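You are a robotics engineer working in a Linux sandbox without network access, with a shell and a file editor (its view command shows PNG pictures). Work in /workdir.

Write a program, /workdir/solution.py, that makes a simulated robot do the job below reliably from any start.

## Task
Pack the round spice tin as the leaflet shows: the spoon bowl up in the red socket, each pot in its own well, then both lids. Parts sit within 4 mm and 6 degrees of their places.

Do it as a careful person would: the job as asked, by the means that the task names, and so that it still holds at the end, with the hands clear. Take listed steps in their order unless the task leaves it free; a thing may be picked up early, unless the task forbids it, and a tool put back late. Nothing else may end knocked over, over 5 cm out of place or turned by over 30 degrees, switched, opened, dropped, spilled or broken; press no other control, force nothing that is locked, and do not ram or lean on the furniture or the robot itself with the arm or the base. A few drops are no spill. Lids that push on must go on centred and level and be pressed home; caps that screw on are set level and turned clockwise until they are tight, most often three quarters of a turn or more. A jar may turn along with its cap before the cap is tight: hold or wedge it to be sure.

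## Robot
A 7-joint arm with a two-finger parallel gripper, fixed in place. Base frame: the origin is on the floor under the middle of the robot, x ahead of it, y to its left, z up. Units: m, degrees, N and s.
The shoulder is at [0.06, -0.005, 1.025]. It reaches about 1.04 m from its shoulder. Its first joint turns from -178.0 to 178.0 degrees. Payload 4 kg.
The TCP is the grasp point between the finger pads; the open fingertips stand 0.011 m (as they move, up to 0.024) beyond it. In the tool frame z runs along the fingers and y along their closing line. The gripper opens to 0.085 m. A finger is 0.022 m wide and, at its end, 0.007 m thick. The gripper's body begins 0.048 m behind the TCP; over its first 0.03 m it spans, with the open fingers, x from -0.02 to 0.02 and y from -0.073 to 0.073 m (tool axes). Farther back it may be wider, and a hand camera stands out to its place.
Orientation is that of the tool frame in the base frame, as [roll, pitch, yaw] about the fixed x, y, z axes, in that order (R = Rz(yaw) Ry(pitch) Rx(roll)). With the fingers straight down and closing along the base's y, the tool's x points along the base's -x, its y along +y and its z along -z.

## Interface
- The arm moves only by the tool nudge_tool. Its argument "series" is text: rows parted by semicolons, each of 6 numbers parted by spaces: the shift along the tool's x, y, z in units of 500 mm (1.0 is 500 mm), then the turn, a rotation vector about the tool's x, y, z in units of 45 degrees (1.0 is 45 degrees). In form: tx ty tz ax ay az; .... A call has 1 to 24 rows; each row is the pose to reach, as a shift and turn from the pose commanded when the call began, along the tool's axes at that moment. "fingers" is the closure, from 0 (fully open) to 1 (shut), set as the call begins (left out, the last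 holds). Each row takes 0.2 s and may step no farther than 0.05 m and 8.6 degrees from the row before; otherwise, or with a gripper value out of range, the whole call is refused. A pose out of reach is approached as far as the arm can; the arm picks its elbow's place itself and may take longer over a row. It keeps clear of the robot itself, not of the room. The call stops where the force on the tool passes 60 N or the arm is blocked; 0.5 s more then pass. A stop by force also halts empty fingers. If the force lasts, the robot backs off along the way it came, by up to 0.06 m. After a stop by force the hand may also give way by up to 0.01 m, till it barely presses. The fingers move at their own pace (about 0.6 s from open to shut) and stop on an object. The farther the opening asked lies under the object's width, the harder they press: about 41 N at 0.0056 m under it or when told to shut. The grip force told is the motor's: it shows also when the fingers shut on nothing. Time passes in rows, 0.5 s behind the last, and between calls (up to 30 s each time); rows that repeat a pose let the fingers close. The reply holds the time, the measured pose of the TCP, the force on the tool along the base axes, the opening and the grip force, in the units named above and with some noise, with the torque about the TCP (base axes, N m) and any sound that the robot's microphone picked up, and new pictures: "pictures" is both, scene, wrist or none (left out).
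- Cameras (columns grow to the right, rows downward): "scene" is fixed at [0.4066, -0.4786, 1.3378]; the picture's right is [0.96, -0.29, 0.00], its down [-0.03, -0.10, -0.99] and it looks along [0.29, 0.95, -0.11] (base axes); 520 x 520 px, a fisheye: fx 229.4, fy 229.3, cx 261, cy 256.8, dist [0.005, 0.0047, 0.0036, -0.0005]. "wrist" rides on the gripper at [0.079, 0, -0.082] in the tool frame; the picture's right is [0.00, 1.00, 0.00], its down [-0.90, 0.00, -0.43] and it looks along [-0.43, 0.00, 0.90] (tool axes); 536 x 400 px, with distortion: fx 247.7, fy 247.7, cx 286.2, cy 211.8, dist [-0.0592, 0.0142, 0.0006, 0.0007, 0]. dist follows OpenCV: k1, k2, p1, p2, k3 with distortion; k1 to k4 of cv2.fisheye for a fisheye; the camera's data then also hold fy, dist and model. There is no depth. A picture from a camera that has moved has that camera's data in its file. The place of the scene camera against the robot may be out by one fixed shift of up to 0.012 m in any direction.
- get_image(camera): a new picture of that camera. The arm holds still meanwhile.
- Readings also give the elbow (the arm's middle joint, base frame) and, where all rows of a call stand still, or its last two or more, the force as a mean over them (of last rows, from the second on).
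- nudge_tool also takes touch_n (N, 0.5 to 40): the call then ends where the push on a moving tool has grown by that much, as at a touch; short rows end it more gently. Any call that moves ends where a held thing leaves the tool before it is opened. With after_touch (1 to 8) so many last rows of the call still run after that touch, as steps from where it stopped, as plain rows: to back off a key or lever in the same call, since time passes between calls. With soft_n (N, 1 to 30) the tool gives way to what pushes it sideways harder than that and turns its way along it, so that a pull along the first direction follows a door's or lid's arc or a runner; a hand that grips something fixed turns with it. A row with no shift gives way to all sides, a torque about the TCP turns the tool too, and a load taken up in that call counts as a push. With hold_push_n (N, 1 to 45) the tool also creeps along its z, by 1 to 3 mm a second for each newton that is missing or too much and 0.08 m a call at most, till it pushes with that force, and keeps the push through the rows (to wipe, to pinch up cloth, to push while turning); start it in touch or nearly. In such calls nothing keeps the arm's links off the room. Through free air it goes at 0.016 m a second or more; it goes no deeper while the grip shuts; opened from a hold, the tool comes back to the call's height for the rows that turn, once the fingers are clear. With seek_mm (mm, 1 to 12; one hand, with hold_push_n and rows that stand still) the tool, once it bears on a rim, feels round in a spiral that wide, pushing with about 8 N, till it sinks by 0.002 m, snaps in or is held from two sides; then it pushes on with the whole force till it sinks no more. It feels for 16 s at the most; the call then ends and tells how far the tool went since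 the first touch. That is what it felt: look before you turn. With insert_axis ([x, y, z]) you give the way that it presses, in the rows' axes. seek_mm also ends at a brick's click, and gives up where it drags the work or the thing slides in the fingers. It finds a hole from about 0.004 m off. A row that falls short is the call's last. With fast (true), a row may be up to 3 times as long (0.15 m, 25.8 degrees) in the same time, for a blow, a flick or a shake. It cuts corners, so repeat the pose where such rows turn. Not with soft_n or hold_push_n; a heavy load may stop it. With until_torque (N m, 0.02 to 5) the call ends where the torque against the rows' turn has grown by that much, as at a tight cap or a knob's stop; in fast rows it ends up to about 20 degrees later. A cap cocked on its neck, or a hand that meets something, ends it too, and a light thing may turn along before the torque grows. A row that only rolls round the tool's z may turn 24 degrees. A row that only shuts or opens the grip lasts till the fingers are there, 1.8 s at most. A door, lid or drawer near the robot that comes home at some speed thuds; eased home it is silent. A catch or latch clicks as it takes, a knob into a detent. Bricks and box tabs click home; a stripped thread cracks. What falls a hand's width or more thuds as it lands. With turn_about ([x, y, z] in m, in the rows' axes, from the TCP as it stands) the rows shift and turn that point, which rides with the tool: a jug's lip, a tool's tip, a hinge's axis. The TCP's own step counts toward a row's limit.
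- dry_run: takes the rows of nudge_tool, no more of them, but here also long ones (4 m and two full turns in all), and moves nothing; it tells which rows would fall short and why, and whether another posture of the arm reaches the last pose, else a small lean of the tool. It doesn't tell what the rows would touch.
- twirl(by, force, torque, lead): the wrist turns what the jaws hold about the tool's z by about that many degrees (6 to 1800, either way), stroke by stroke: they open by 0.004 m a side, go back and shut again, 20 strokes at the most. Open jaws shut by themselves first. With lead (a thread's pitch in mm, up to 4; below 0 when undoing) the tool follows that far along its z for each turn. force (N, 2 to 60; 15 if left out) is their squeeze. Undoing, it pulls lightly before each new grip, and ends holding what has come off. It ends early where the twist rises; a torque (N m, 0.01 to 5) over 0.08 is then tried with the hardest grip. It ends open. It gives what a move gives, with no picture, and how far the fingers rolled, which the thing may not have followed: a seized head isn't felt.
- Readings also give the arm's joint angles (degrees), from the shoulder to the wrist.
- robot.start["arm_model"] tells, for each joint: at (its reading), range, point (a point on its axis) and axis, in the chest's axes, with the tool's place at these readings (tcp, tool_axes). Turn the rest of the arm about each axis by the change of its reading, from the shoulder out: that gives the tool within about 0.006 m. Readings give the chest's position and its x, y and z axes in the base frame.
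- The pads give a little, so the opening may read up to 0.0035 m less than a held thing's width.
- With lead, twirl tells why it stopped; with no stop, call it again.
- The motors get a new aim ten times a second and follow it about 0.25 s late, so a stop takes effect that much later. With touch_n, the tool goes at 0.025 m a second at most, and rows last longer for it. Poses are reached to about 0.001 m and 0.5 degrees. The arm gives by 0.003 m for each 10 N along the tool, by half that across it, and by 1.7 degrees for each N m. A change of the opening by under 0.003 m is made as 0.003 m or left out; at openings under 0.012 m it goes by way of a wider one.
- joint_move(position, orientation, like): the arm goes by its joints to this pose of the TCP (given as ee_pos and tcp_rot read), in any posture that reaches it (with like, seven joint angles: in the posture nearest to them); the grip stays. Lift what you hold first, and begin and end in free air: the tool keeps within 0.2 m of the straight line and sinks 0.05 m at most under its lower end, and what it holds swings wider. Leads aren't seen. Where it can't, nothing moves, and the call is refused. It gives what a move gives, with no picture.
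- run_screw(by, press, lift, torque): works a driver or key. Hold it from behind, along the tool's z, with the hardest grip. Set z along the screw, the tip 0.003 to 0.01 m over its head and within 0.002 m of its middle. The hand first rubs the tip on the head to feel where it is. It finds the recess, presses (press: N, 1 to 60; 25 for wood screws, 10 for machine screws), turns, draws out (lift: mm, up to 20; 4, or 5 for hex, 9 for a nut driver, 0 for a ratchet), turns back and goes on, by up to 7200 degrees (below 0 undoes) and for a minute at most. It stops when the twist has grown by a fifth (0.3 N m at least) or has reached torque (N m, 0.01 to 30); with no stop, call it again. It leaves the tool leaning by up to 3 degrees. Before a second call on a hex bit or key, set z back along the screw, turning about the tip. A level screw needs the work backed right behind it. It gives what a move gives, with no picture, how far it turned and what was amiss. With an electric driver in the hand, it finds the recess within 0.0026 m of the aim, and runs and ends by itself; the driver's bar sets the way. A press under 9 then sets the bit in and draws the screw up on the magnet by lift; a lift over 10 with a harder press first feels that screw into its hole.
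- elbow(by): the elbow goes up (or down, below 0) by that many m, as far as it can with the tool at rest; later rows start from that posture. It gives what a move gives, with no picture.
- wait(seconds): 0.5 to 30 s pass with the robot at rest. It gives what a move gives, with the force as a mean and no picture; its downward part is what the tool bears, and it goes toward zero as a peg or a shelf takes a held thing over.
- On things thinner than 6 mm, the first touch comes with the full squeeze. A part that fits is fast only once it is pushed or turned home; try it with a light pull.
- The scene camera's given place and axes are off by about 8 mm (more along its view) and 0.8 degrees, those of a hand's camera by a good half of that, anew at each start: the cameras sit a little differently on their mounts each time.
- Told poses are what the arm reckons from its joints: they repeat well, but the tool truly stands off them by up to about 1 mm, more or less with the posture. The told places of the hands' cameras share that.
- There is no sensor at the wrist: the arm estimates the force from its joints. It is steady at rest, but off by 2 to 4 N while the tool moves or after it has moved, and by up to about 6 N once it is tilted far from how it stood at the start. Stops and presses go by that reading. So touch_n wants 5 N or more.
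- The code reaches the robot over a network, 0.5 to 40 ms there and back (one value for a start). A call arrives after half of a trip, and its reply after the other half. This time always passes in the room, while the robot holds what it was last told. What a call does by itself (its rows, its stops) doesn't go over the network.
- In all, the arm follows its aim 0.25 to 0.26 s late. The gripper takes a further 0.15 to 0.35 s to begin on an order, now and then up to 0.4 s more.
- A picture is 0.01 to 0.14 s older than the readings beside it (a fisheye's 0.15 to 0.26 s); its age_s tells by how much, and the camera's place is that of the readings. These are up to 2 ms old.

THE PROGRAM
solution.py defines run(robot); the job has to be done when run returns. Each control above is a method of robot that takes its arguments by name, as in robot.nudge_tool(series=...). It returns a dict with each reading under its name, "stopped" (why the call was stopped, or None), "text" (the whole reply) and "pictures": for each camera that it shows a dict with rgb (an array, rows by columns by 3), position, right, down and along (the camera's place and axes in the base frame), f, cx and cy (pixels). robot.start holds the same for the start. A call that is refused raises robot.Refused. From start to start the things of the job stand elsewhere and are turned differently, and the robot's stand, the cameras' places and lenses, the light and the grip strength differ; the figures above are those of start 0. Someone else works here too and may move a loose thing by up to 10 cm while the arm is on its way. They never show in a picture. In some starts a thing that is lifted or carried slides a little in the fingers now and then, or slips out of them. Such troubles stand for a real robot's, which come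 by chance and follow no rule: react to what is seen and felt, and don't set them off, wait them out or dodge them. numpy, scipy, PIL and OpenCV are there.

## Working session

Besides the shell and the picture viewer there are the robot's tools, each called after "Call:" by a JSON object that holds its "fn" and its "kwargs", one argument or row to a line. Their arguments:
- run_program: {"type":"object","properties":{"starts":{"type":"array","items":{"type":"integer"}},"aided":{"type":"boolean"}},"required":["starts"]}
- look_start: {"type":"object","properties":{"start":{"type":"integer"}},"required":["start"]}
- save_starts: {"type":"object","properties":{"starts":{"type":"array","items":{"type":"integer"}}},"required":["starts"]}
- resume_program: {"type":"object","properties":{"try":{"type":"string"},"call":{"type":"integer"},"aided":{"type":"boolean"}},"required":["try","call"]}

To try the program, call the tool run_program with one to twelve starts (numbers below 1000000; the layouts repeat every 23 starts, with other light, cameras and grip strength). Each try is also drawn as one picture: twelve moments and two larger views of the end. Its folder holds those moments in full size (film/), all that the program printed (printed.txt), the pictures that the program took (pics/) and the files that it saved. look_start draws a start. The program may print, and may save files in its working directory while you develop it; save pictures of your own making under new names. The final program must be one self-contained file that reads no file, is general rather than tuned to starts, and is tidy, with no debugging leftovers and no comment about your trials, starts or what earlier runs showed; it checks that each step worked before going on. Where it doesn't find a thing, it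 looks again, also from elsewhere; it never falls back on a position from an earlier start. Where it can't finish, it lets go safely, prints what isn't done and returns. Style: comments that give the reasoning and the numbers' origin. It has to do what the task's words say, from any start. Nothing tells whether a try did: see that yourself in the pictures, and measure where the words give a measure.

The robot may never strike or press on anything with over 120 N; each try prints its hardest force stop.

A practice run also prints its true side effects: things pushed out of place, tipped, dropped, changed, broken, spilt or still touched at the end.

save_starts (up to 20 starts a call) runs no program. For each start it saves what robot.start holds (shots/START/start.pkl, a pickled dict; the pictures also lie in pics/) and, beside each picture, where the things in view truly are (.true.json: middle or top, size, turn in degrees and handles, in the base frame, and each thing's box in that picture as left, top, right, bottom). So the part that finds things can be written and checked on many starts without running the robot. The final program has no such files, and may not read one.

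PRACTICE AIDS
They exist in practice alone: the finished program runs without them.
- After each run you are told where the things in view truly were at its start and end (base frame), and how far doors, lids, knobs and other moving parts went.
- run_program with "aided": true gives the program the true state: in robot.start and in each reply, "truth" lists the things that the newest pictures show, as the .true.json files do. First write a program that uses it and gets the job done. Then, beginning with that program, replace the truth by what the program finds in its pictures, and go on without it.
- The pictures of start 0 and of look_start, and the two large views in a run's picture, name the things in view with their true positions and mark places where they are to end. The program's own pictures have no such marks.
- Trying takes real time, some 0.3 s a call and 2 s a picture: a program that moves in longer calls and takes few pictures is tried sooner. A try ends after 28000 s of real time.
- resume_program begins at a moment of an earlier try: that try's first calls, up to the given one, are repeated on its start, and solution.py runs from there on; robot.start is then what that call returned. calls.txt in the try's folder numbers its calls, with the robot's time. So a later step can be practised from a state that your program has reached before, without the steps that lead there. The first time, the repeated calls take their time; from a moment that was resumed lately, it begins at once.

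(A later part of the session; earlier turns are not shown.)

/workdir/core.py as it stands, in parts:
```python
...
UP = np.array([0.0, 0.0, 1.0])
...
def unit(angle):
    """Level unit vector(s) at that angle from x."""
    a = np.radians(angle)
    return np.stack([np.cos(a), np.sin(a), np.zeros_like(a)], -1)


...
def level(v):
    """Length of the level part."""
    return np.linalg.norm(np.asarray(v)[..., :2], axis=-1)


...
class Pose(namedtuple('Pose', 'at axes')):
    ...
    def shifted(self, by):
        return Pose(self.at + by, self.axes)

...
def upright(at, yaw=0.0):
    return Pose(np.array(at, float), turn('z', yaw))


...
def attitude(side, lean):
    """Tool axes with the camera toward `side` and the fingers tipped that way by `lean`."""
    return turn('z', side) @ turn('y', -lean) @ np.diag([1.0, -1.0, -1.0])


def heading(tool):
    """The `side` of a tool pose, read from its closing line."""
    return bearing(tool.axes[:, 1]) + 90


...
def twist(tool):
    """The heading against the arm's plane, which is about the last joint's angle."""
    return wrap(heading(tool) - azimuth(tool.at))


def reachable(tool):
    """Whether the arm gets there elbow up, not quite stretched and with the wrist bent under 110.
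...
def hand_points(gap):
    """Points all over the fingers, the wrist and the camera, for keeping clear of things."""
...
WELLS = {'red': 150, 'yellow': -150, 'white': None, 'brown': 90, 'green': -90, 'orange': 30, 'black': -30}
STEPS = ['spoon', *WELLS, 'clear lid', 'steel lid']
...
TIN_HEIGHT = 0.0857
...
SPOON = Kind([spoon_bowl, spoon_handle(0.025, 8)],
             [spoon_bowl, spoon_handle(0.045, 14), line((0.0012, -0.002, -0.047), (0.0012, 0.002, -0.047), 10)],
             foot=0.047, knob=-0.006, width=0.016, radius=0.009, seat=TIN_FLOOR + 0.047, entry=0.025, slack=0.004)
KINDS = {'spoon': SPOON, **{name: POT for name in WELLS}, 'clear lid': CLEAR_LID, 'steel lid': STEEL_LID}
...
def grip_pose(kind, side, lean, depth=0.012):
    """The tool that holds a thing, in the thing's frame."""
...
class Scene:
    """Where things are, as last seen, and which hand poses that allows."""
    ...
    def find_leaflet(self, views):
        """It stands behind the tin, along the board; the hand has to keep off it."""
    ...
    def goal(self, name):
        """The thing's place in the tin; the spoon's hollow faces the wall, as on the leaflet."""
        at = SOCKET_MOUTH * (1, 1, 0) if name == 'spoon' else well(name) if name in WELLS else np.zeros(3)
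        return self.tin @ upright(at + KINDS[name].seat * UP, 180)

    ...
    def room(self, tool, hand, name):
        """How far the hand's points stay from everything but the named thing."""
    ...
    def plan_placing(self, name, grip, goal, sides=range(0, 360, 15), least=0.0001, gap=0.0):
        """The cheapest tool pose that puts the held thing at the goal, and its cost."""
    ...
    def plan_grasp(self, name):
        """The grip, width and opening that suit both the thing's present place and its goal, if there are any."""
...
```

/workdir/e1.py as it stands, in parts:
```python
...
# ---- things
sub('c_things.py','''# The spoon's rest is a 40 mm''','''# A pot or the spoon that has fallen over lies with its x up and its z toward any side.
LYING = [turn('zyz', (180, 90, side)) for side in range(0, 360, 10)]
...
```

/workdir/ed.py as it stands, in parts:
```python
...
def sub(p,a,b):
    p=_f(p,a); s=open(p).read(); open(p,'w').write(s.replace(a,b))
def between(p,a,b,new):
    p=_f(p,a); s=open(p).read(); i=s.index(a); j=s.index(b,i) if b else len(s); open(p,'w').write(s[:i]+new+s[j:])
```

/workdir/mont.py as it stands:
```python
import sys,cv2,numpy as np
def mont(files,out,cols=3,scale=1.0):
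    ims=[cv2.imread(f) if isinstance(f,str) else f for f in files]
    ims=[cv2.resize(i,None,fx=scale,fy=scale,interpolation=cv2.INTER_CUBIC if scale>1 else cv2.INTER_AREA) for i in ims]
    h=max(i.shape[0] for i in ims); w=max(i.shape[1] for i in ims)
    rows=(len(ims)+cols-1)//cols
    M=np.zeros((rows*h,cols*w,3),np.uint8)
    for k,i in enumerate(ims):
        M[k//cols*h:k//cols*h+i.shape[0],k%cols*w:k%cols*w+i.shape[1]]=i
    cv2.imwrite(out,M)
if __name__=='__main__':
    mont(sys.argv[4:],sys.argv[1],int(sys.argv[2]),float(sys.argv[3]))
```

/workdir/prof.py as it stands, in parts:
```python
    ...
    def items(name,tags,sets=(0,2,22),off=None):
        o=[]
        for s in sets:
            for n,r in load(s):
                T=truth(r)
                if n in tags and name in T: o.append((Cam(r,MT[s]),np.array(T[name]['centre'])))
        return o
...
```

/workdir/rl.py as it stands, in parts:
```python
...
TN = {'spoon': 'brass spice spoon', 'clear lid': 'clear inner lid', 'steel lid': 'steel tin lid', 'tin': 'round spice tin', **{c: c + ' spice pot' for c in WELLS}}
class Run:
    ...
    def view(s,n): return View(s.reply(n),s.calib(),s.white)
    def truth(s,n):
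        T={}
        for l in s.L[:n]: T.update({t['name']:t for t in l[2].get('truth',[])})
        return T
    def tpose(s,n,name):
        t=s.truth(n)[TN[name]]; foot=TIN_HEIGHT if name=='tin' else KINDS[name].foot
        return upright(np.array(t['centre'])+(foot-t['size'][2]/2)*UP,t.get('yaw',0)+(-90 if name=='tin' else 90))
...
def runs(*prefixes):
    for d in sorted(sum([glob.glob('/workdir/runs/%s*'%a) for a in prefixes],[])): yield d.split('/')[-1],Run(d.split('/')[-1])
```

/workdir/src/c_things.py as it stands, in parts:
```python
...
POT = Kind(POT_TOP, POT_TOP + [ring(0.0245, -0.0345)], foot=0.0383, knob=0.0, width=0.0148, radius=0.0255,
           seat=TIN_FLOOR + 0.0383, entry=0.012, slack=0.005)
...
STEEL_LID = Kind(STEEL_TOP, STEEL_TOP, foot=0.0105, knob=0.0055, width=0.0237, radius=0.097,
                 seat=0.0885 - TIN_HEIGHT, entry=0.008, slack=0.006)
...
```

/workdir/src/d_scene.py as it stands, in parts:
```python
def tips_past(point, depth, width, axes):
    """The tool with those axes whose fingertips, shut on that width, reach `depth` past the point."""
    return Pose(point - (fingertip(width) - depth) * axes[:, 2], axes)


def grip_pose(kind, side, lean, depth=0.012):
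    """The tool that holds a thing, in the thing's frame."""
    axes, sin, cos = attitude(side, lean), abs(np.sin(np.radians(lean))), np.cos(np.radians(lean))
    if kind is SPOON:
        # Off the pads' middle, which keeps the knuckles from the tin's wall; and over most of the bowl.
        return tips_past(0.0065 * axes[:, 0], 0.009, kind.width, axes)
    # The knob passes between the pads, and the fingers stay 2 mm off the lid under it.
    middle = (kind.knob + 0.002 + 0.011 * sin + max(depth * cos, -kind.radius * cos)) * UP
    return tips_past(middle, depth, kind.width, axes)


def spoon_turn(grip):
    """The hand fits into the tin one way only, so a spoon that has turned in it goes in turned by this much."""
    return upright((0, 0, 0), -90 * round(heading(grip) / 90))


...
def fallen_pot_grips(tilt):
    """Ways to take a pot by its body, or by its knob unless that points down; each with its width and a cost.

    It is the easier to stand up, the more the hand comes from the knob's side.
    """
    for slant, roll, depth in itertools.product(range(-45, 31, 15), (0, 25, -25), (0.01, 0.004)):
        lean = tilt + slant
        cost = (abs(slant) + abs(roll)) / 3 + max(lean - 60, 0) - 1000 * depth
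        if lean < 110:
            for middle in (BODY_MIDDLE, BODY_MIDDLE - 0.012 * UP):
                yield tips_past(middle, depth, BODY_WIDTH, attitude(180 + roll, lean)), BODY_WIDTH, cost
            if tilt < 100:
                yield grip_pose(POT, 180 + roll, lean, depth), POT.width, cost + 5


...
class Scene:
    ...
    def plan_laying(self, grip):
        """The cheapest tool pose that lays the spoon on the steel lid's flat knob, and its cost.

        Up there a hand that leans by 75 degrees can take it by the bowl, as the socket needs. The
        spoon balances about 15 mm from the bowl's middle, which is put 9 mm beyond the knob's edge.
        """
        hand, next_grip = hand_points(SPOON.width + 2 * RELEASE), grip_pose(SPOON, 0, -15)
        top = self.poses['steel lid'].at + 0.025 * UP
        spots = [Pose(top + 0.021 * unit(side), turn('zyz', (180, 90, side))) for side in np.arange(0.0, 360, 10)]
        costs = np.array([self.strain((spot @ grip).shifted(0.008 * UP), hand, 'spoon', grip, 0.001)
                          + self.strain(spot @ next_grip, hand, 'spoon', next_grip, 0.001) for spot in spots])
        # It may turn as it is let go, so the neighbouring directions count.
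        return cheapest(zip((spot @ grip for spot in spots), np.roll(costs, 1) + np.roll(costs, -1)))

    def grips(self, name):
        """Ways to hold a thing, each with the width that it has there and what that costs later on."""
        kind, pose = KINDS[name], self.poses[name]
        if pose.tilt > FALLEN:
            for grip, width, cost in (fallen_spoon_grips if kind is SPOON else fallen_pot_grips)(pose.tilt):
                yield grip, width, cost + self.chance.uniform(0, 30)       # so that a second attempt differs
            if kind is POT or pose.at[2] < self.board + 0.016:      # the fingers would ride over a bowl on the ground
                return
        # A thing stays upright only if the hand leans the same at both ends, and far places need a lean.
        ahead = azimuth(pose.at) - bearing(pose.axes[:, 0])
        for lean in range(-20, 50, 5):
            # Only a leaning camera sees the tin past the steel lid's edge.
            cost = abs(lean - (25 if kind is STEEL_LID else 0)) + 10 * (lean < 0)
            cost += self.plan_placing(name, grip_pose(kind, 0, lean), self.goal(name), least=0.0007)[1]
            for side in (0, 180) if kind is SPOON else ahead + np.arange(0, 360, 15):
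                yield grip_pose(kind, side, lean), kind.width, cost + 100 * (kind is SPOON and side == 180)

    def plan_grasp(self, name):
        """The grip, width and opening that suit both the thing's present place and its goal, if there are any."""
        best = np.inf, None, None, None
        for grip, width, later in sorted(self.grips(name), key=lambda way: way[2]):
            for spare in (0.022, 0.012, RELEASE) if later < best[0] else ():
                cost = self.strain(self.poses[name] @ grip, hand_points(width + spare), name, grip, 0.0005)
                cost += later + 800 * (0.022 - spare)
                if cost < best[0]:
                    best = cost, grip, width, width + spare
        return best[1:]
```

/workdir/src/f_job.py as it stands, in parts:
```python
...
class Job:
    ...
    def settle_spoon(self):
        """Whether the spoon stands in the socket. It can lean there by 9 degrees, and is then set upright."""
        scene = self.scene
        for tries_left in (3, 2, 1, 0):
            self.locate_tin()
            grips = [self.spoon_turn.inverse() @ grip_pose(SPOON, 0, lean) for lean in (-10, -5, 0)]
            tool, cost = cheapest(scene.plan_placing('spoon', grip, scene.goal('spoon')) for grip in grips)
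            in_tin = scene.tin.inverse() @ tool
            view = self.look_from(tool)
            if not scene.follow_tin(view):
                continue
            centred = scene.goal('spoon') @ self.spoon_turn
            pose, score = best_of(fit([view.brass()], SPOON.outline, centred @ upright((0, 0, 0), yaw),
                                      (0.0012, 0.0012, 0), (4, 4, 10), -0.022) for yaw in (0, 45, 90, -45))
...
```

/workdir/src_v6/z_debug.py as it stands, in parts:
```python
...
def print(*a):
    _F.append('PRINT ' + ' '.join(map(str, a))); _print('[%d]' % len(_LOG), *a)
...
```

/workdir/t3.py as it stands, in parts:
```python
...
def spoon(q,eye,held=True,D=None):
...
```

Call:
{"fn": "run_program", "kwargs": {
  "starts": [50,51,52,53,54,55],
  "aided": true
}}

```text
start 50: the program ran to its end; ended at 95 s after 37 calls; force stops 0; side effects: none; picture: runs/031_start50/film.png
truly, at the start (base frame, m): round spice tin middle [0.668, 0.024, 0.832], turned -90.0 degrees; white spice pot middle [0.742, 0.179, 0.816], turned -90.0 degrees; yellow spice pot middle [0.568, -0.119, 0.816], turned 16.0 degrees; red spice pot middle [0.598, 0.256, 0.816], turned -90.0 degrees; green spice pot middle [0.594, 0.179, 0.816], turned -90.0 degrees; brown spice pot middle [0.738, 0.256, 0.816], turned -90.0 degrees; black spice pot middle [0.668, 0.174, 0.816], turned -90.0 degrees; orange spice pot middle [0.668, 0.251, 0.816], turned -90.0 degrees; brass spice spoon middle [0.718, -0.129, 0.822], turned -90.0 degrees; clear inner lid middle [0.668, 0.404, 0.798], turned -90.0 degrees; steel tin lid middle [0.644, -0.339, 0.807], turned -71.0 degrees; long blue board middle [0.668, 0.044, 0.784], turned -90.0 degrees; spice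 leaflet middle [0.88, 0.24, 0.913], turned -90.0 degrees
truly, at the end (base frame, m): round spice tin middle [0.668, 0.024, 0.832], turned -90.0 degrees; white spice pot middle [0.742, 0.179, 0.816], turned -90.0 degrees; yellow spice pot middle [0.568, -0.119, 0.816], turned 16.0 degrees; red spice pot middle [0.598, 0.256, 0.816], turned -90.0 degrees; green spice pot middle [0.594, 0.179, 0.816], turned -90.0 degrees; brown spice pot middle [0.738, 0.256, 0.816], turned -90.0 degrees; black spice pot middle [0.668, 0.174, 0.816], turned -90.0 degrees; orange spice pot middle [0.668, 0.251, 0.816], turned -90.0 degrees; brass spice spoon middle [0.673, 0.026, 0.802], turned -112.0 degrees; clear inner lid middle [0.668, 0.404, 0.798], turned -90.0 degrees; steel tin lid middle [0.644, -0.339, 0.807], turned -71.0 degrees; spoon rest middle [0.718, -0.128, 0.8], turned -90.0 degrees; long blue board middle [0.668, 0.044, 0.784], turned -90.0 degrees; foil sachet middle [0.909, -0.041, 0.784], turned -99.0 degrees; teaspoon middle [0.895, -0.16, 0.787], turned -8.0 degrees; sponge middle [0.88, -0.31, 0.796]
[29] RES 0 attempts 1 x 0.6 y -0.1 tilt 0 yaw 0 tin [0.668, 0.024]
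[37] Traceback (most recent call last):
  File "solution.py", line 1511, in run
    try: _run(_Rob(robot))
         ~~~~^^^^^^^^^^^^^
  File "solution.py", line 1545, in _run
    job.arm.fingers(0.03); job.arm.fingers(0); job.recover()
                                               ~~~~~~~~~~~^^
  File "solution.py", line 1380, in recover
    self.scene.poses[self.held] = upright(self.arm.lost_at).at_height(self.scene.homes[self.held].at[2])
                                  ~~~~~~~~~~~~~~~~~~~~~~~~~~~~~~~~~~~^^^^^^^^^^^^^^^^^^^^^^^^^^^^^^^^^^^
  File "solution.py", line 75, in at_height
    return Pose(np.r_[self.at[:2], z], self.axes)
                      ~~~~~~~^^^^
IndexError: too many indices for array: array is 0-dimensional, but 1 were indexed

start 51: the program ran to its end; ended at 96 s after 37 calls; force stops 0; side effects: none; picture: runs/031_start51/film.png
truly, at the start (base frame, m): round spice tin middle [0.618, 0.124, 0.832], turned -90.0 degrees; white spice pot middle [0.692, 0.279, 0.816], turned -90.0 degrees; yellow spice pot middle [0.538, -0.057, 0.816], turned -95.0 degrees; red spice pot middle [0.548, 0.356, 0.816], turned -90.0 degrees; green spice pot middle [0.519, 0.284, 0.816], turned -88.0 degrees; brown spice pot middle [0.688, 0.356, 0.816], turned -90.0 degrees; black spice pot middle [0.618, 0.274, 0.816], turned -90.0 degrees; orange spice pot middle [0.618, 0.351, 0.816], turned -90.0 degrees; brass spice spoon middle [0.668, -0.029, 0.822], turned -90.0 degrees; clear inner lid middle [0.618, 0.504, 0.798], turned -90.0 degrees; steel tin lid middle [0.599, -0.226, 0.807], turned -11.0 degrees; spoon rest middle [0.668, -0.028, 0.8], turned -90.0 degrees; long blue board middle [0.618, 0.144, 0.784], turned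 -90.0 degrees
truly, at the end (base frame, m): round spice tin middle [0.618, 0.124, 0.832], turned -90.0 degrees; yellow spice pot middle [0.538, -0.057, 0.816], turned -95.0 degrees; red spice pot middle [0.548, 0.356, 0.816], turned -90.0 degrees; green spice pot middle [0.519, 0.284, 0.816], turned -88.0 degrees; brown spice pot middle [0.688, 0.356, 0.816], turned -90.0 degrees; orange spice pot middle [0.618, 0.351, 0.816], turned -90.0 degrees; brass spice spoon middle [0.636, -0.027, 0.806], turned -86.0 degrees; clear inner lid middle [0.618, 0.504, 0.798], turned -90.0 degrees; steel tin lid middle [0.599, -0.226, 0.807], turned -11.0 degrees; spoon rest middle [0.668, -0.028, 0.8], turned -90.0 degrees; long blue board middle [0.618, 0.144, 0.784], turned -90.0 degrees; teaspoon middle [0.845, -0.06, 0.787], turned -8.0 degrees; foil sachet middle [0.859, 0.06, 0.784], turned -99.0 degrees; sponge middle [0.83, -0.21, 0.796]; sugar bowl lid middle [1.005, -0.005, 0.856], turned -70.0 degrees; sugar bowl middle [1.005, -0.005, 0.812], turned -70.0 degrees
[29] RES 0 attempts 1 x 1.1 y 0.7 tilt 0 yaw 0 tin [0.618, 0.124]
[37] Traceback (most recent call last):
  File "solution.py", line 1511, in run
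    try: _run(_Rob(robot))
         ~~~~^^^^^^^^^^^^^
  File "solution.py", line 1545, in _run
    job.arm.fingers(0.03); job.arm.fingers(0); job.recover()
                                               ~~~~~~~~~~~^^
  File "solution.py", line 1380, in recover
    self.scene.poses[self.held] = upright(self.arm.lost_at).at_height(self.scene.homes[self.held].at[2])
                                  ~~~~~~~~~~~~~~~~~~~~~~~~~~~~~~~~~~~^^^^^^^^^^^^^^^^^^^^^^^^^^^^^^^^^^^
  File "solution.py", line 75, in at_height
    return Pose(np.r_[self.at[:2], z], self.axes)
                      ~~~~~~~^^^^
IndexError: too many indices for array: array is 0-dimensional, but 1 were indexed

start 52: the program ran to its end; ended at 58 s after 21 calls; force stops 0; side effects: none; picture: runs/031_start52/film.png
truly, at the start (base frame, m): round spice tin middle [0.668, 0.024, 0.832], turned -90.0 degrees; white spice pot middle [0.742, 0.179, 0.816], turned -90.0 degrees; yellow spice pot middle [0.769, -0.159, 0.816], turned -84.0 degrees; red spice pot middle [0.598, 0.256, 0.816], turned -90.0 degrees; green spice pot middle [0.594, 0.179, 0.816], turned -90.0 degrees; brown spice pot middle [0.738, 0.256, 0.816], turned -90.0 degrees; black spice pot middle [0.668, 0.174, 0.816], turned -90.0 degrees; orange spice pot middle [0.668, 0.251, 0.816], turned -90.0 degrees; brass spice spoon middle [0.718, -0.129, 0.822], turned -90.0 degrees; clear inner lid middle [0.668, 0.404, 0.798], turned -90.0 degrees; steel tin lid middle [0.67, -0.341, 0.807], turned -10.0 degrees; long blue board middle [0.668, 0.044, 0.784], turned -90.0 degrees; spoon rest middle [0.718, -0.128, 0.8], turned -90.0 degrees
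truly, at the end (base frame, m): round spice tin middle [0.685, -0.001, 0.832], turned -90.0 degrees; white spice pot middle [0.742, 0.179, 0.816], turned -90.0 degrees; yellow spice pot middle [0.769, -0.159, 0.816], turned -84.0 degrees; red spice pot middle [0.598, 0.256, 0.816], turned -90.0 degrees; green spice pot middle [0.594, 0.179, 0.816], turned -90.0 degrees; brown spice pot middle [0.738, 0.256, 0.816], turned -90.0 degrees; black spice pot middle [0.668, 0.174, 0.816], turned -90.0 degrees; orange spice pot middle [0.668, 0.251, 0.816], turned -90.0 degrees; brass spice spoon middle [0.718, -0.129, 0.822], turned -90.0 degrees; clear inner lid middle [0.668, 0.404, 0.798], turned -90.0 degrees; steel tin lid middle [0.67, -0.341, 0.807], turned -10.0 degrees; spoon rest middle [0.718, -0.128, 0.8], turned -90.0 degrees; long blue board middle [0.668, 0.044, 0.784], turned -90.0 degrees; foil sachet middle [0.909, -0.04, 0.784], turned -99.0 degrees; teaspoon middle [0.895, -0.16, 0.787], turned -8.0 degrees; sponge middle [0.88, -0.31, 0.796]
[14] spoon there was no room or reach for the hand
[15] spoon there was no room or reach for the hand
[16] spoon there was no room or reach for the hand
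[17] spoon there was no room or reach for the hand
[18] spoon there was no room or reach for the hand
[19] spoon there was no room or reach for the hand
[20] spoon there was no room or reach for the hand
[21] spoon there was no room or reach for the hand
[21] RES 0 attempts 0 x -109.1 y 128.2 tilt 2 yaw -0 tin [0.685, -0.001]

start 53: the program ran to its end; ended at 96 s after 37 calls; force stops 0; side effects: none; picture: runs/031_start53/film.png
truly, at the start (base frame, m): round spice tin middle [0.668, 0.124, 0.832], turned -90.0 degrees; white spice pot middle [0.742, 0.279, 0.816], turned -90.0 degrees; yellow spice pot middle [0.568, -0.063, 0.816], turned -139.0 degrees; red spice pot middle [0.598, 0.356, 0.816], turned -90.0 degrees; green spice pot middle [0.594, 0.279, 0.816], turned -90.0 degrees; brown spice pot middle [0.738, 0.356, 0.816], turned -90.0 degrees; black spice pot middle [0.668, 0.274, 0.816], turned -90.0 degrees; orange spice pot middle [0.668, 0.351, 0.816], turned -90.0 degrees; clear inner lid middle [0.668, 0.504, 0.798], turned -90.0 degrees; steel tin lid middle [0.642, -0.231, 0.807], turned -22.0 degrees; long blue board middle [0.668, 0.144, 0.784], turned -90.0 degrees
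truly, at the end (base frame, m): round spice tin middle [0.668, 0.124, 0.832], turned -90.0 degrees; white spice pot middle [0.742, 0.279, 0.816], turned -90.0 degrees; yellow spice pot middle [0.568, -0.063, 0.816], turned -139.0 degrees; red spice pot middle [0.598, 0.356, 0.816], turned -90.0 degrees; green spice pot middle [0.594, 0.279, 0.816], turned -90.0 degrees; brown spice pot middle [0.738, 0.356, 0.816], turned -90.0 degrees; black spice pot middle [0.668, 0.274, 0.816], turned -90.0 degrees; orange spice pot middle [0.668, 0.351, 0.816], turned -90.0 degrees; brass spice spoon middle [0.713, -0.027, 0.821], turned -91.0 degrees; clear inner lid middle [0.668, 0.504, 0.798], turned -90.0 degrees; steel tin lid middle [0.642, -0.231, 0.807], turned -22.0 degrees; spoon rest middle [0.718, -0.028, 0.8], turned -90.0 degrees; long blue board middle [0.668, 0.144, 0.784], turned -90.0 degrees; teaspoon middle [0.895, -0.06, 0.787], turned -8.0 degrees; foil sachet middle [0.909, 0.06, 0.784], turned -99.0 degrees; sponge middle [0.88, -0.21, 0.796]
[29] RES 0 attempts 1 x 0.3 y -1.0 tilt 0 yaw 0 tin [0.668, 0.124]
[37] Traceback (most recent call last):
  File "solution.py", line 1511, in run
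    try: _run(_Rob(robot))
         ~~~~^^^^^^^^^^^^^
  File "solution.py", line 1545, in _run
    job.arm.fingers(0.03); job.arm.fingers(0); job.recover()
                                               ~~~~~~~~~~~^^
  File "solution.py", line 1380, in recover
    self.scene.poses[self.held] = upright(self.arm.lost_at).at_height(self.scene.homes[self.held].at[2])
                                  ~~~~~~~~~~~~~~~~~~~~~~~~~~~~~~~~~~~^^^^^^^^^^^^^^^^^^^^^^^^^^^^^^^^^^^
  File "solution.py", line 75, in at_height
    return Pose(np.r_[self.at[:2], z], self.axes)
                      ~~~~~~~^^^^
IndexError: too many indices for array: array is 0-dimensional, but 1 were indexed

start 54: the program ran to its end; ended at 96 s after 37 calls; force stops 0; side effects: none; picture: runs/031_start54/film.png
truly, at the start (base frame, m): round spice tin middle [0.618, 0.174, 0.832], turned -90.0 degrees; white spice pot middle [0.692, 0.329, 0.816], turned -90.0 degrees; yellow spice pot middle [0.77, 0.082, 0.807], turned 97.0 degrees; red spice pot middle [0.548, 0.406, 0.816], turned -90.0 degrees; green spice pot middle [0.544, 0.329, 0.816], turned -90.0 degrees; brown spice pot middle [0.688, 0.406, 0.816], turned -90.0 degrees; black spice pot middle [0.618, 0.324, 0.816], turned -90.0 degrees; orange spice pot middle [0.618, 0.401, 0.816], turned -90.0 degrees; brass spice spoon middle [0.668, 0.021, 0.822], turned -90.0 degrees; clear inner lid middle [0.594, 0.601, 0.798], turned -7.0 degrees; steel tin lid middle [0.645, -0.176, 0.807], turned -2.0 degrees; long blue board middle [0.618, 0.194, 0.784], turned -90.0 degrees; spoon rest middle [0.668, 0.022, 0.8], turned -90.0 degrees
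truly, at the end (base frame, m): round spice tin middle [0.618, 0.174, 0.832], turned -90.0 degrees; white spice pot middle [0.692, 0.329, 0.816], turned -90.0 degrees; yellow spice pot middle [0.77, 0.082, 0.807], turned 97.0 degrees; red spice pot middle [0.548, 0.406, 0.816], turned -90.0 degrees; green spice pot middle [0.544, 0.329, 0.816], turned -90.0 degrees; brown spice pot middle [0.688, 0.406, 0.816], turned -90.0 degrees; black spice pot middle [0.618, 0.324, 0.816], turned -90.0 degrees; orange spice pot middle [0.618, 0.401, 0.816], turned -90.0 degrees; brass spice spoon middle [0.621, 0.033, 0.791], turned -63.0 degrees; clear inner lid middle [0.594, 0.601, 0.798], turned -7.0 degrees; steel tin lid middle [0.645, -0.176, 0.807], turned -2.0 degrees; spoon rest middle [0.668, 0.022, 0.8], turned -90.0 degrees; long blue board middle [0.618, 0.194, 0.784], turned -90.0 degrees; foil sachet middle [0.859, 0.11, 0.784], turned -99.0 degrees; teaspoon middle [0.845, -0.01, 0.787], turned -8.0 degrees; sponge middle [0.83, -0.16, 0.796]
[29] RES 0 attempts 1 x 1.2 y 0.0 tilt 0 yaw -0 tin [0.618, 0.174]
[37] Traceback (most recent call last):
  File "solution.py", line 1511, in run
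    try: _run(_Rob(robot))
         ~~~~^^^^^^^^^^^^^
  File "solution.py", line 1545, in _run
    job.arm.fingers(0.03); job.arm.fingers(0); job.recover()
                                               ~~~~~~~~~~~^^
  File "solution.py", line 1380, in recover
    self.scene.poses[self.held] = upright(self.arm.lost_at).at_height(self.scene.homes[self.held].at[2])
                                  ~~~~~~~~~~~~~~~~~~~~~~~~~~~~~~~~~~~^^^^^^^^^^^^^^^^^^^^^^^^^^^^^^^^^^^
  File "solution.py", line 75, in at_height
    return Pose(np.r_[self.at[:2], z], self.axes)
                      ~~~~~~~^^^^
IndexError: too many indices for array: array is 0-dimensional, but 1 were indexed

start 55: the program ran to its end; ended at 96 s after 37 calls; force stops 0; side effects: none; picture: runs/031_start55/film.png
truly, at the start (base frame, m): round spice tin middle [0.568, 0.174, 0.832], turned -90.0 degrees; white spice pot middle [0.642, 0.329, 0.816], turned -90.0 degrees; yellow spice pot middle [0.518, 0.022, 0.816], turned -90.0 degrees; red spice pot middle [0.474, 0.432, 0.816], turned -170.0 degrees; green spice pot middle [0.471, 0.324, 0.816], turned -81.0 degrees; brown spice pot middle [0.638, 0.406, 0.816], turned -90.0 degrees; black spice pot middle [0.724, 0.069, 0.807], turned -159.0 degrees; orange spice pot middle [0.568, 0.401, 0.816], turned -90.0 degrees; brass spice spoon middle [0.618, 0.021, 0.822], turned -90.0 degrees; clear inner lid middle [0.568, 0.554, 0.798], turned -90.0 degrees; steel tin lid middle [0.552, -0.219, 0.807], turned -92.0 degrees; long blue board middle [0.568, 0.194, 0.784], turned -90.0 degrees
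truly, at the end (base frame, m): round spice tin middle [0.568, 0.174, 0.832], turned -90.0 degrees; white spice pot middle [0.642, 0.329, 0.816], turned -90.0 degrees; yellow spice pot middle [0.518, 0.022, 0.816], turned -90.0 degrees; red spice pot middle [0.474, 0.432, 0.816], turned -170.0 degrees; green spice pot middle [0.471, 0.324, 0.816], turned -81.0 degrees; brown spice pot middle [0.638, 0.406, 0.816], turned -90.0 degrees; black spice pot middle [0.724, 0.069, 0.807], turned -159.0 degrees; orange spice pot middle [0.568, 0.401, 0.816], turned -90.0 degrees; brass spice spoon middle [0.652, 0.028, 0.804], turned -74.0 degrees; clear inner lid middle [0.568, 0.554, 0.798], turned -90.0 degrees; steel tin lid middle [0.552, -0.219, 0.807], turned -92.0 degrees; spoon rest middle [0.618, 0.022, 0.8], turned -90.0 degrees; long blue board middle [0.568, 0.194, 0.784], turned -90.0 degrees; teaspoon middle [0.795, -0.01, 0.787], turned -8.0 degrees; sponge middle [0.78, -0.16, 0.796]; dial middle [0.93, -0.135, 0.828], turned to 0.0 degrees (shut 0.0, open 355.0)
truly, parts that move: dial turns from 0 (shut) to 355 (open) degrees: 0 at the start, 0 to 0 on the way, 0 at the end
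[29] RES 0 attempts 1 x 1.2 y -0.0 tilt 0 yaw -0 tin [0.568, 0.174]
[37] Traceback (most recent call last):
  File "solution.py", line 1511, in run
    try: _run(_Rob(robot))
         ~~~~^^^^^^^^^^^^^
  File "solution.py", line 1545, in _run
    job.arm.fingers(0.03); job.arm.fingers(0); job.recover()
                                               ~~~~~~~~~~~^^
  File "solution.py", line 1380, in recover
    self.scene.poses[self.held] = upright(self.arm.lost_at).at_height(self.scene.homes[self.held].at[2])
                                  ~~~~~~~~~~~~~~~~~~~~~~~~~~~~~~~~~~~^^^^^^^^^^^^^^^^^^^^^^^^^^^^^^^^^^^
  File "solution.py", line 75, in at_height
    return Pose(np.r_[self.at[:2], z], self.axes)
                      ~~~~~~~^^^^
IndexError: too many indices for array: array is 0-dimensional, but 1 were indexed
```

```bash
cd /workdir && sed -i 's/job.arm.fingers(0.03); job.arm.fingers(0); job.recover()/job.arm.fingers(0.03); job.arm.fingers(0); job.arm.lost_at = job.arm.tool.at; job.recover()/' x_spoon.py && cat runs/031_start52/full.txt | cut -c1-150 | sed -n 8,32p; cat > t47.py <<'EOF'
from rl import *
R=Run('031_start52'); n=14
def mk(R,n):
    sc=Scene(); T=R.truth(n)
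    sc.tin=R.tpose(n,'tin'); sc.tin=upright(sc.tin.at,180+T[TN['tin']]['yaw']+90)
    sc.poses={k:R.tpose(n,k) for k in STEPS if TN[k] in T}
    sc.rest=upright(np.array(T['spoon rest']['centre'])+0.011*UP)
    sc.find_leaflet([R.view(m) for m in R.pics[:3]])
    return sc
sc=mk(R,n); print(sc.tin, sc.poses['spoon'], sc.leaflet)
for lean in range(-25,30,5):
    g=grip_pose(SPOON,0,lean); t,c=sc.plan_placing('spoon',g,sc.goal('spoon'),least=0.0007)
    out=[]
    for side in (0,180):
        g=grip_pose(SPOON,side,lean); t2=sc.poses['spoon']@g
        out.append('side %d reach %d tw %.0f room %.1f'%(side,reachable(t2),twist(t2),1000*sc.room(t2,hand_points(0.023),'spoon')))
    print(lean,'place %.0f reach %d room %.1f'%(c,reachable(t),1000*sc.room(t,hand_points(0.023),'spoon')),out)
EOF
python t47.py
```

```text
8 prepare>move t27.3 [0.5996, 0.1197, 1.0278] gap85.1 F[0.9, 1.4, 0.7]   PIC
9 prepare>move t30.1 [0.6204, 0.1202, 1.0268] gap85.1 F[-0.5, 0.2, -0.2]   PIC
10 prepare>move t33.1 [0.5585, 0.2325, 0.9954] gap85.1 F[-0.4, 0.8, -0.3]   PIC
11 prepare>move t35.8 [0.601, 0.1205, 1.0287] gap85.1 F[-1.9, 2.2, 0.0]   PIC
12 prepare>locate_tin>look_down>move t42.8 [0.6133, 0.0218, 0.9464] gap85.1 F[0.8, 1.5, -0.9]   PIC
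13 prepare>locate_tin>look_down>move t44.0 [0.6305, -0.0011, 0.9476] gap85.1 F[-0.2, 0.1, 0.0]   PIC
      fit orient_tin 0.41 [-0.4 -0.1  0. ] [0.  0.  0.3]
   orient_tin True [ 1.1 -0.   0.9] tilt 0/0 yaw -89.7/-90.0
   find spoon True [1.7 0.3 0.9] tilt 0/2
   find red True [ 1.5  1.9 -1.9] tilt 0/0
   find clear lid True [1.8 1.9 1.9] tilt 0/0
   find steel lid True [ 1.7 -1.1  0.2] tilt 0/0
14 _until>pick>locate>look_down>move t47.5 [0.6645, -0.1189, 0.9833] gap85.1 F[1.0, 1.9, -1.4]   PIC
   find spoon True [1.3 1.1 0.9] tilt 0/2
   plan_grasp None
PRINT spoon there was no room or reach for the hand
15 _until>pick>locate>look_down>move t49.1 [0.6647, -0.1181, 0.9833] gap85.1 F[-0.1, 3.0, -1.2]   PIC
   find spoon True [1.1 0.8 0.9] tilt 0/2
   plan_grasp None
PRINT spoon there was no room or reach for the hand
16 _until>pick>locate>look_down>move t50.6 [0.6637, -0.1171, 0.983] gap85.1 F[-0.1, 2.1, -1.0]   PIC
   find spoon True [1.1 1.  0.9] tilt 0/2
   plan_grasp None
PRINT spoon there was no room or reach for the hand
17 _until>pick>locate>look_down>move t52.1 [0.6639, -0.118, 0.9834] gap85.1 F[0.6, 0.8, -0.7]   PIC
Pose(at=array([ 0.69, -0.  ,  0.87]), axes=array([[-1., -0.,  0.],
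       [ 0., -1.,  0.],
       [ 0.,  0.,  1.]])) Pose(at=array([ 0.72, -0.13,  0.84]), axes=array([[1., 0., 0.],
       [0., 1., 0.],
       [0., 0., 1.]])) Pose(at=array([0.79, 0.24, 0.78]), axes=array([[ 1.,  0.,  0.],
       [-0.,  1.,  0.],
       [ 0.,  0.,  1.]]))
-25 place inf reach 1 room 0.0 ['side 0 reach 0 tw 10 room 1.8', 'side 180 reach 1 tw -169 room 0.0']
-20 place inf reach 1 room 0.4 ['side 0 reach 0 tw 10 room 0.9', 'side 180 reach 1 tw -169 room 0.0']
-15 place 26 reach 1 room 1.0 ['side 0 reach 0 tw 11 room 1.1', 'side 180 reach 1 tw -169 room 0.0']
-10 place 25 reach 1 room 1.7 ['side 0 reach 0 tw 11 room 1.1', 'side 180 reach 1 tw -169 room 0.0']
-5 place 42 reach 1 room 1.1 ['side 0 reach 1 tw 11 room 0.3', 'side 180 reach 1 tw -169 room 0.0']
0 place 58 reach 1 room 1.1 ['side 0 reach 1 tw 11 room 0.0', 'side 180 reach 1 tw -169 room 0.0']
5 place 98 reach 1 room 0.9 ['side 0 reach 1 tw 11 room 0.0', 'side 180 reach 1 tw -169 room 0.0']
10 place inf reach 1 room 0.2 ['side 0 reach 1 tw 11 room 0.0', 'side 180 reach 0 tw -169 room 0.9']
15 place inf reach 1 room 0.0 ['side 0 reach 1 tw 11 room 0.0', 'side 180 reach 0 tw -169 room 0.8']
20 place inf reach 1 room 0.0 ['side 0 reach 1 tw 11 room 0.0', 'side 180 reach 0 tw -169 room 1.0']
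25 place inf reach 1 room 0.0 ['side 0 reach 1 tw 11 room 0.0', 'side 180 reach 0 tw -169 room 1.9']
```

```bash
cd /workdir && cat t45.py; cat > /tmp/e.py <<'EOF'
from ed import *
C,D,F='c_things.py','d_scene.py','f_job.py'
between(C,'def grip_pose(kind','def spoon_turn','''def knob_grip(kind, side, lean, depth=0.012):
    """The tool that holds a pot or lid, in the thing's frame.

    The knob passes between the pads, and the fingers stay 2 mm off the lid under it.
    """
    sin, cos = abs(np.sin(np.radians(lean))), np.cos(np.radians(lean))
    middle = (kind.knob + 0.002 + 0.011 * sin + max(depth * cos, -kind.radius * cos)) * UP
    return tips_past(middle, depth, kind.width, attitude(side, lean))


def bowl_grip(side, lean, depth=0.009):
    """Likewise for the spoon. The bowl is off the pads' middle, which keeps the knuckles from the tin's wall."""
    axes = attitude(side, lean)
    return tips_past(0.0065 * axes[:, 0], depth, SPOON.width, axes)


def bowl_grips(lean):
    """Ways to take the bowl, each with its width and a cost; the first puts it in as the leaflet has it.

    If the tin stands close by, there is room only for a shallow grip or for one on the bowl's faces.
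    """
    for side, width, cost in ((0, SPOON.width, 0), (180, SPOON.width, 100), (90, 0.003, 900), (-90, 0.003, 900)):
        yield bowl_grip(side, lean), width, cost
        yield bowl_grip(side, lean, 0.004), width, cost + 60


''')
sub(C,'yield grip_pose(POT,','yield knob_grip(POT,')
sub(D,'grip_pose(SPOON, 0, -15)','bowl_grip(0, -15)')
sub(F,'grip_pose(SPOON, 0, lean)','bowl_grip(0, lean)')
between(D,'''            # Only a leaning camera sees''','''    def plan_grasp''','''            ways = list(bowl_grips(lean)) if kind is SPOON else [
                (knob_grip(kind, ahead + side, lean), kind.width, 0) for side in range(0, 360, 15)]
            later = self.plan_placing(name, ways[0][0], self.goal(name), least=0.0007)[1]
            # Only a leaning camera sees the tin past the steel lid's edge.
            later += abs(lean - (25 if kind is STEEL_LID else 0)) + 10 * (lean < 0)
            yield from ((grip, width, cost + later) for grip, width, cost in ways)

''')
EOF
PYTHONPATH=. python /tmp/e.py; sed -i 's/grip_pose(SPOON, /bowl_grip(/' x_spoon.py; grep -n grip_pose src/* x_*.py; ./mk.sh x_spoon.py
```

```text
from rl import *
def scene(R,n=12):
    sc=Scene(); sc.tin=R.tpose(n,'tin'); T=R.truth(n)
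    lf=T.get('spice leaflet'); b=T.get('long blue board')
    sc.leaflet=upright((b['centre'][0]+0.15,b['centre'][1]+0.196,0.78))
    for k in STEPS:
        if TN[k] in T: sc.poses[k]=R.tpose(n,k)
    sc.rest=upright(np.array(T['spoon rest']['centre'])+0.011*UP)
    return sc
if __name__=='__main__':
  seen=set()
  for nm,R in runs('020','026','029'):
    k=int(nm.split('start')[1])%23
    if k in seen: continue
    seen.add(k); sc=scene(R); hand=hand_points(0.028)
    leans=[l for l in range(-35,1,5) if sc.plan_placing('spoon',grip_pose(SPOON,0,l),sc.goal('spoon'),least=0.0007)[1]<np.inf]
    g=grip_pose(SPOON,0,min(leans)); out=[]
    for top,far in ((sc.poses['steel lid'].at+0.025*UP,0.019),(sc.rest.at+0.002*UP,0.035)):
        s=''
        for side in range(0,360,10):
            p=Pose(top+far*unit(side),turn('zyz',(180,90,side))); c=sc.strain(p@g,hand,'spoon',g,0.001)
            s+='.' if c==np.inf else str(min(9,int(1000*sc.room(p@g,hand,'spoon'))))
        out.append(s)
    print('%-12s'%nm,min(leans),*out,np.round(sc.poses['steel lid'].at[:2],2))
1469 core.py
```

```bash
cd /workdir && cat > t48.py <<'EOF'
# feasibility of all grasps after a co-worker's move
from rl import *
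import sys,time,json
def scene(R):
    sc=Scene(); T={}
    for l in R.L[:16][::-1]: T.update({t['name']:t for t in l[2].get('truth',[])})
    def P(k,foot,dy):
        t=T[TN[k]]; return upright(np.array(t['centre'])+(foot-t['size'][2]/2)*UP,t['yaw']+dy)
    sc.tin=P('tin',TIN_HEIGHT,-90); b=T['long blue board']
    sc.leaflet=upright((b['centre'][0]+0.122,b['centre'][1]+0.196,0.78))
    for k in STEPS: sc.poses[k]=P(k,KINDS[k].foot,90)
    sc.rest=upright(np.array(T['spoon rest']['centre'])+0.011*UP)
    return sc,b
def free(sc,name,at,b):
    r=0.097 if name=='tin' else KINDS[name].radius
    obs=[(p.at,KINDS[k].radius) for k,p in sc.poses.items() if k!=name]+[(sc.rest.at,0.024)]+([(sc.tin.at,0.097)] if name!='tin' else [])
    return all(level(at-a)>r+q+0.003 for a,q in obs) and at[0]-0.6*r>b['centre'][0]-0.11 and (at[0]+r<sc.leaflet.at[0] or abs(at[1]-sc.leaflet.at[1])>0.211+r)
if __name__=='__main__':
  half=int(sys.argv[1]); seen=set(); rng=np.random.default_rng(half)
  for nm,R in runs('020','026','029'):
    k=int(nm.split('start')[1])%23
    if k in seen or k%2!=half: continue
    seen.add(k); base,b=scene(R); t0=time.time(); n=0
    for who in ['tin']*8+['clear lid','steel lid']*2+list(WELLS):
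        sc=copy.deepcopy(base)
        for _ in range(200):
            d=rng.uniform(0.03,0.1)*unit(rng.uniform(0,360)); at=(sc.tin if who=='tin' else sc.poses[who]).at+d
            if free(sc,who,at,b): break
        else: continue
        if who=='tin': sc.tin=sc.tin.shifted(d)
        else: sc.poses[who]=sc.poses[who].shifted(d)
        for s in STEPS:
            if who=='tin' or s==who or level(sc.poses[s].at-at)<0.17:
                g,w,gap=sc.plan_grasp(s); n+=1
                if g is None or s=='spoon' and (w<0.01 or abs(heading(g))>10): print(nm,who,'moved',np.round(d[:2],3),'to',np.round(at[:2],3),s,'NONE' if g is None else 'side %.0f'%heading(g),'dist %.0f'%(1000*level(sc.poses[s].at-at)),flush=True)
            sc.packed.append(s)
    print(nm,'done',n,'%.0f s'%(time.time()-t0),flush=True)
EOF
(OMP_NUM_THREADS=1 timeout 560 python t48.py 0 > /tmp/a0.txt 2>&1 &) ; OMP_NUM_THREADS=1 timeout 560 python t48.py 1 > /tmp/a1.txt 2>&1; sleep 5; cat /tmp/a0.txt /tmp/a1.txt
```

```text
020_start18 done 112 62 s
020_start2 done 118 64 s
020_start20 done 118 63 s
026_start27 done 119 53 s
026_start29 done 120 56 s
026_start31 done 121 62 s
026_start33 done 122 56 s
026_start35 done 121 57 s
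026_start37 done 123 56 s
020_start13 done 120 68 s
020_start19 done 128 71 s
020_start21 done 122 63 s
026_start26 done 121 59 s
026_start28 done 128 61 s
026_start30 done 121 54 s
026_start32 done 114 53 s
026_start34 done 120 57 s
029_start38 done 124 57 s
```

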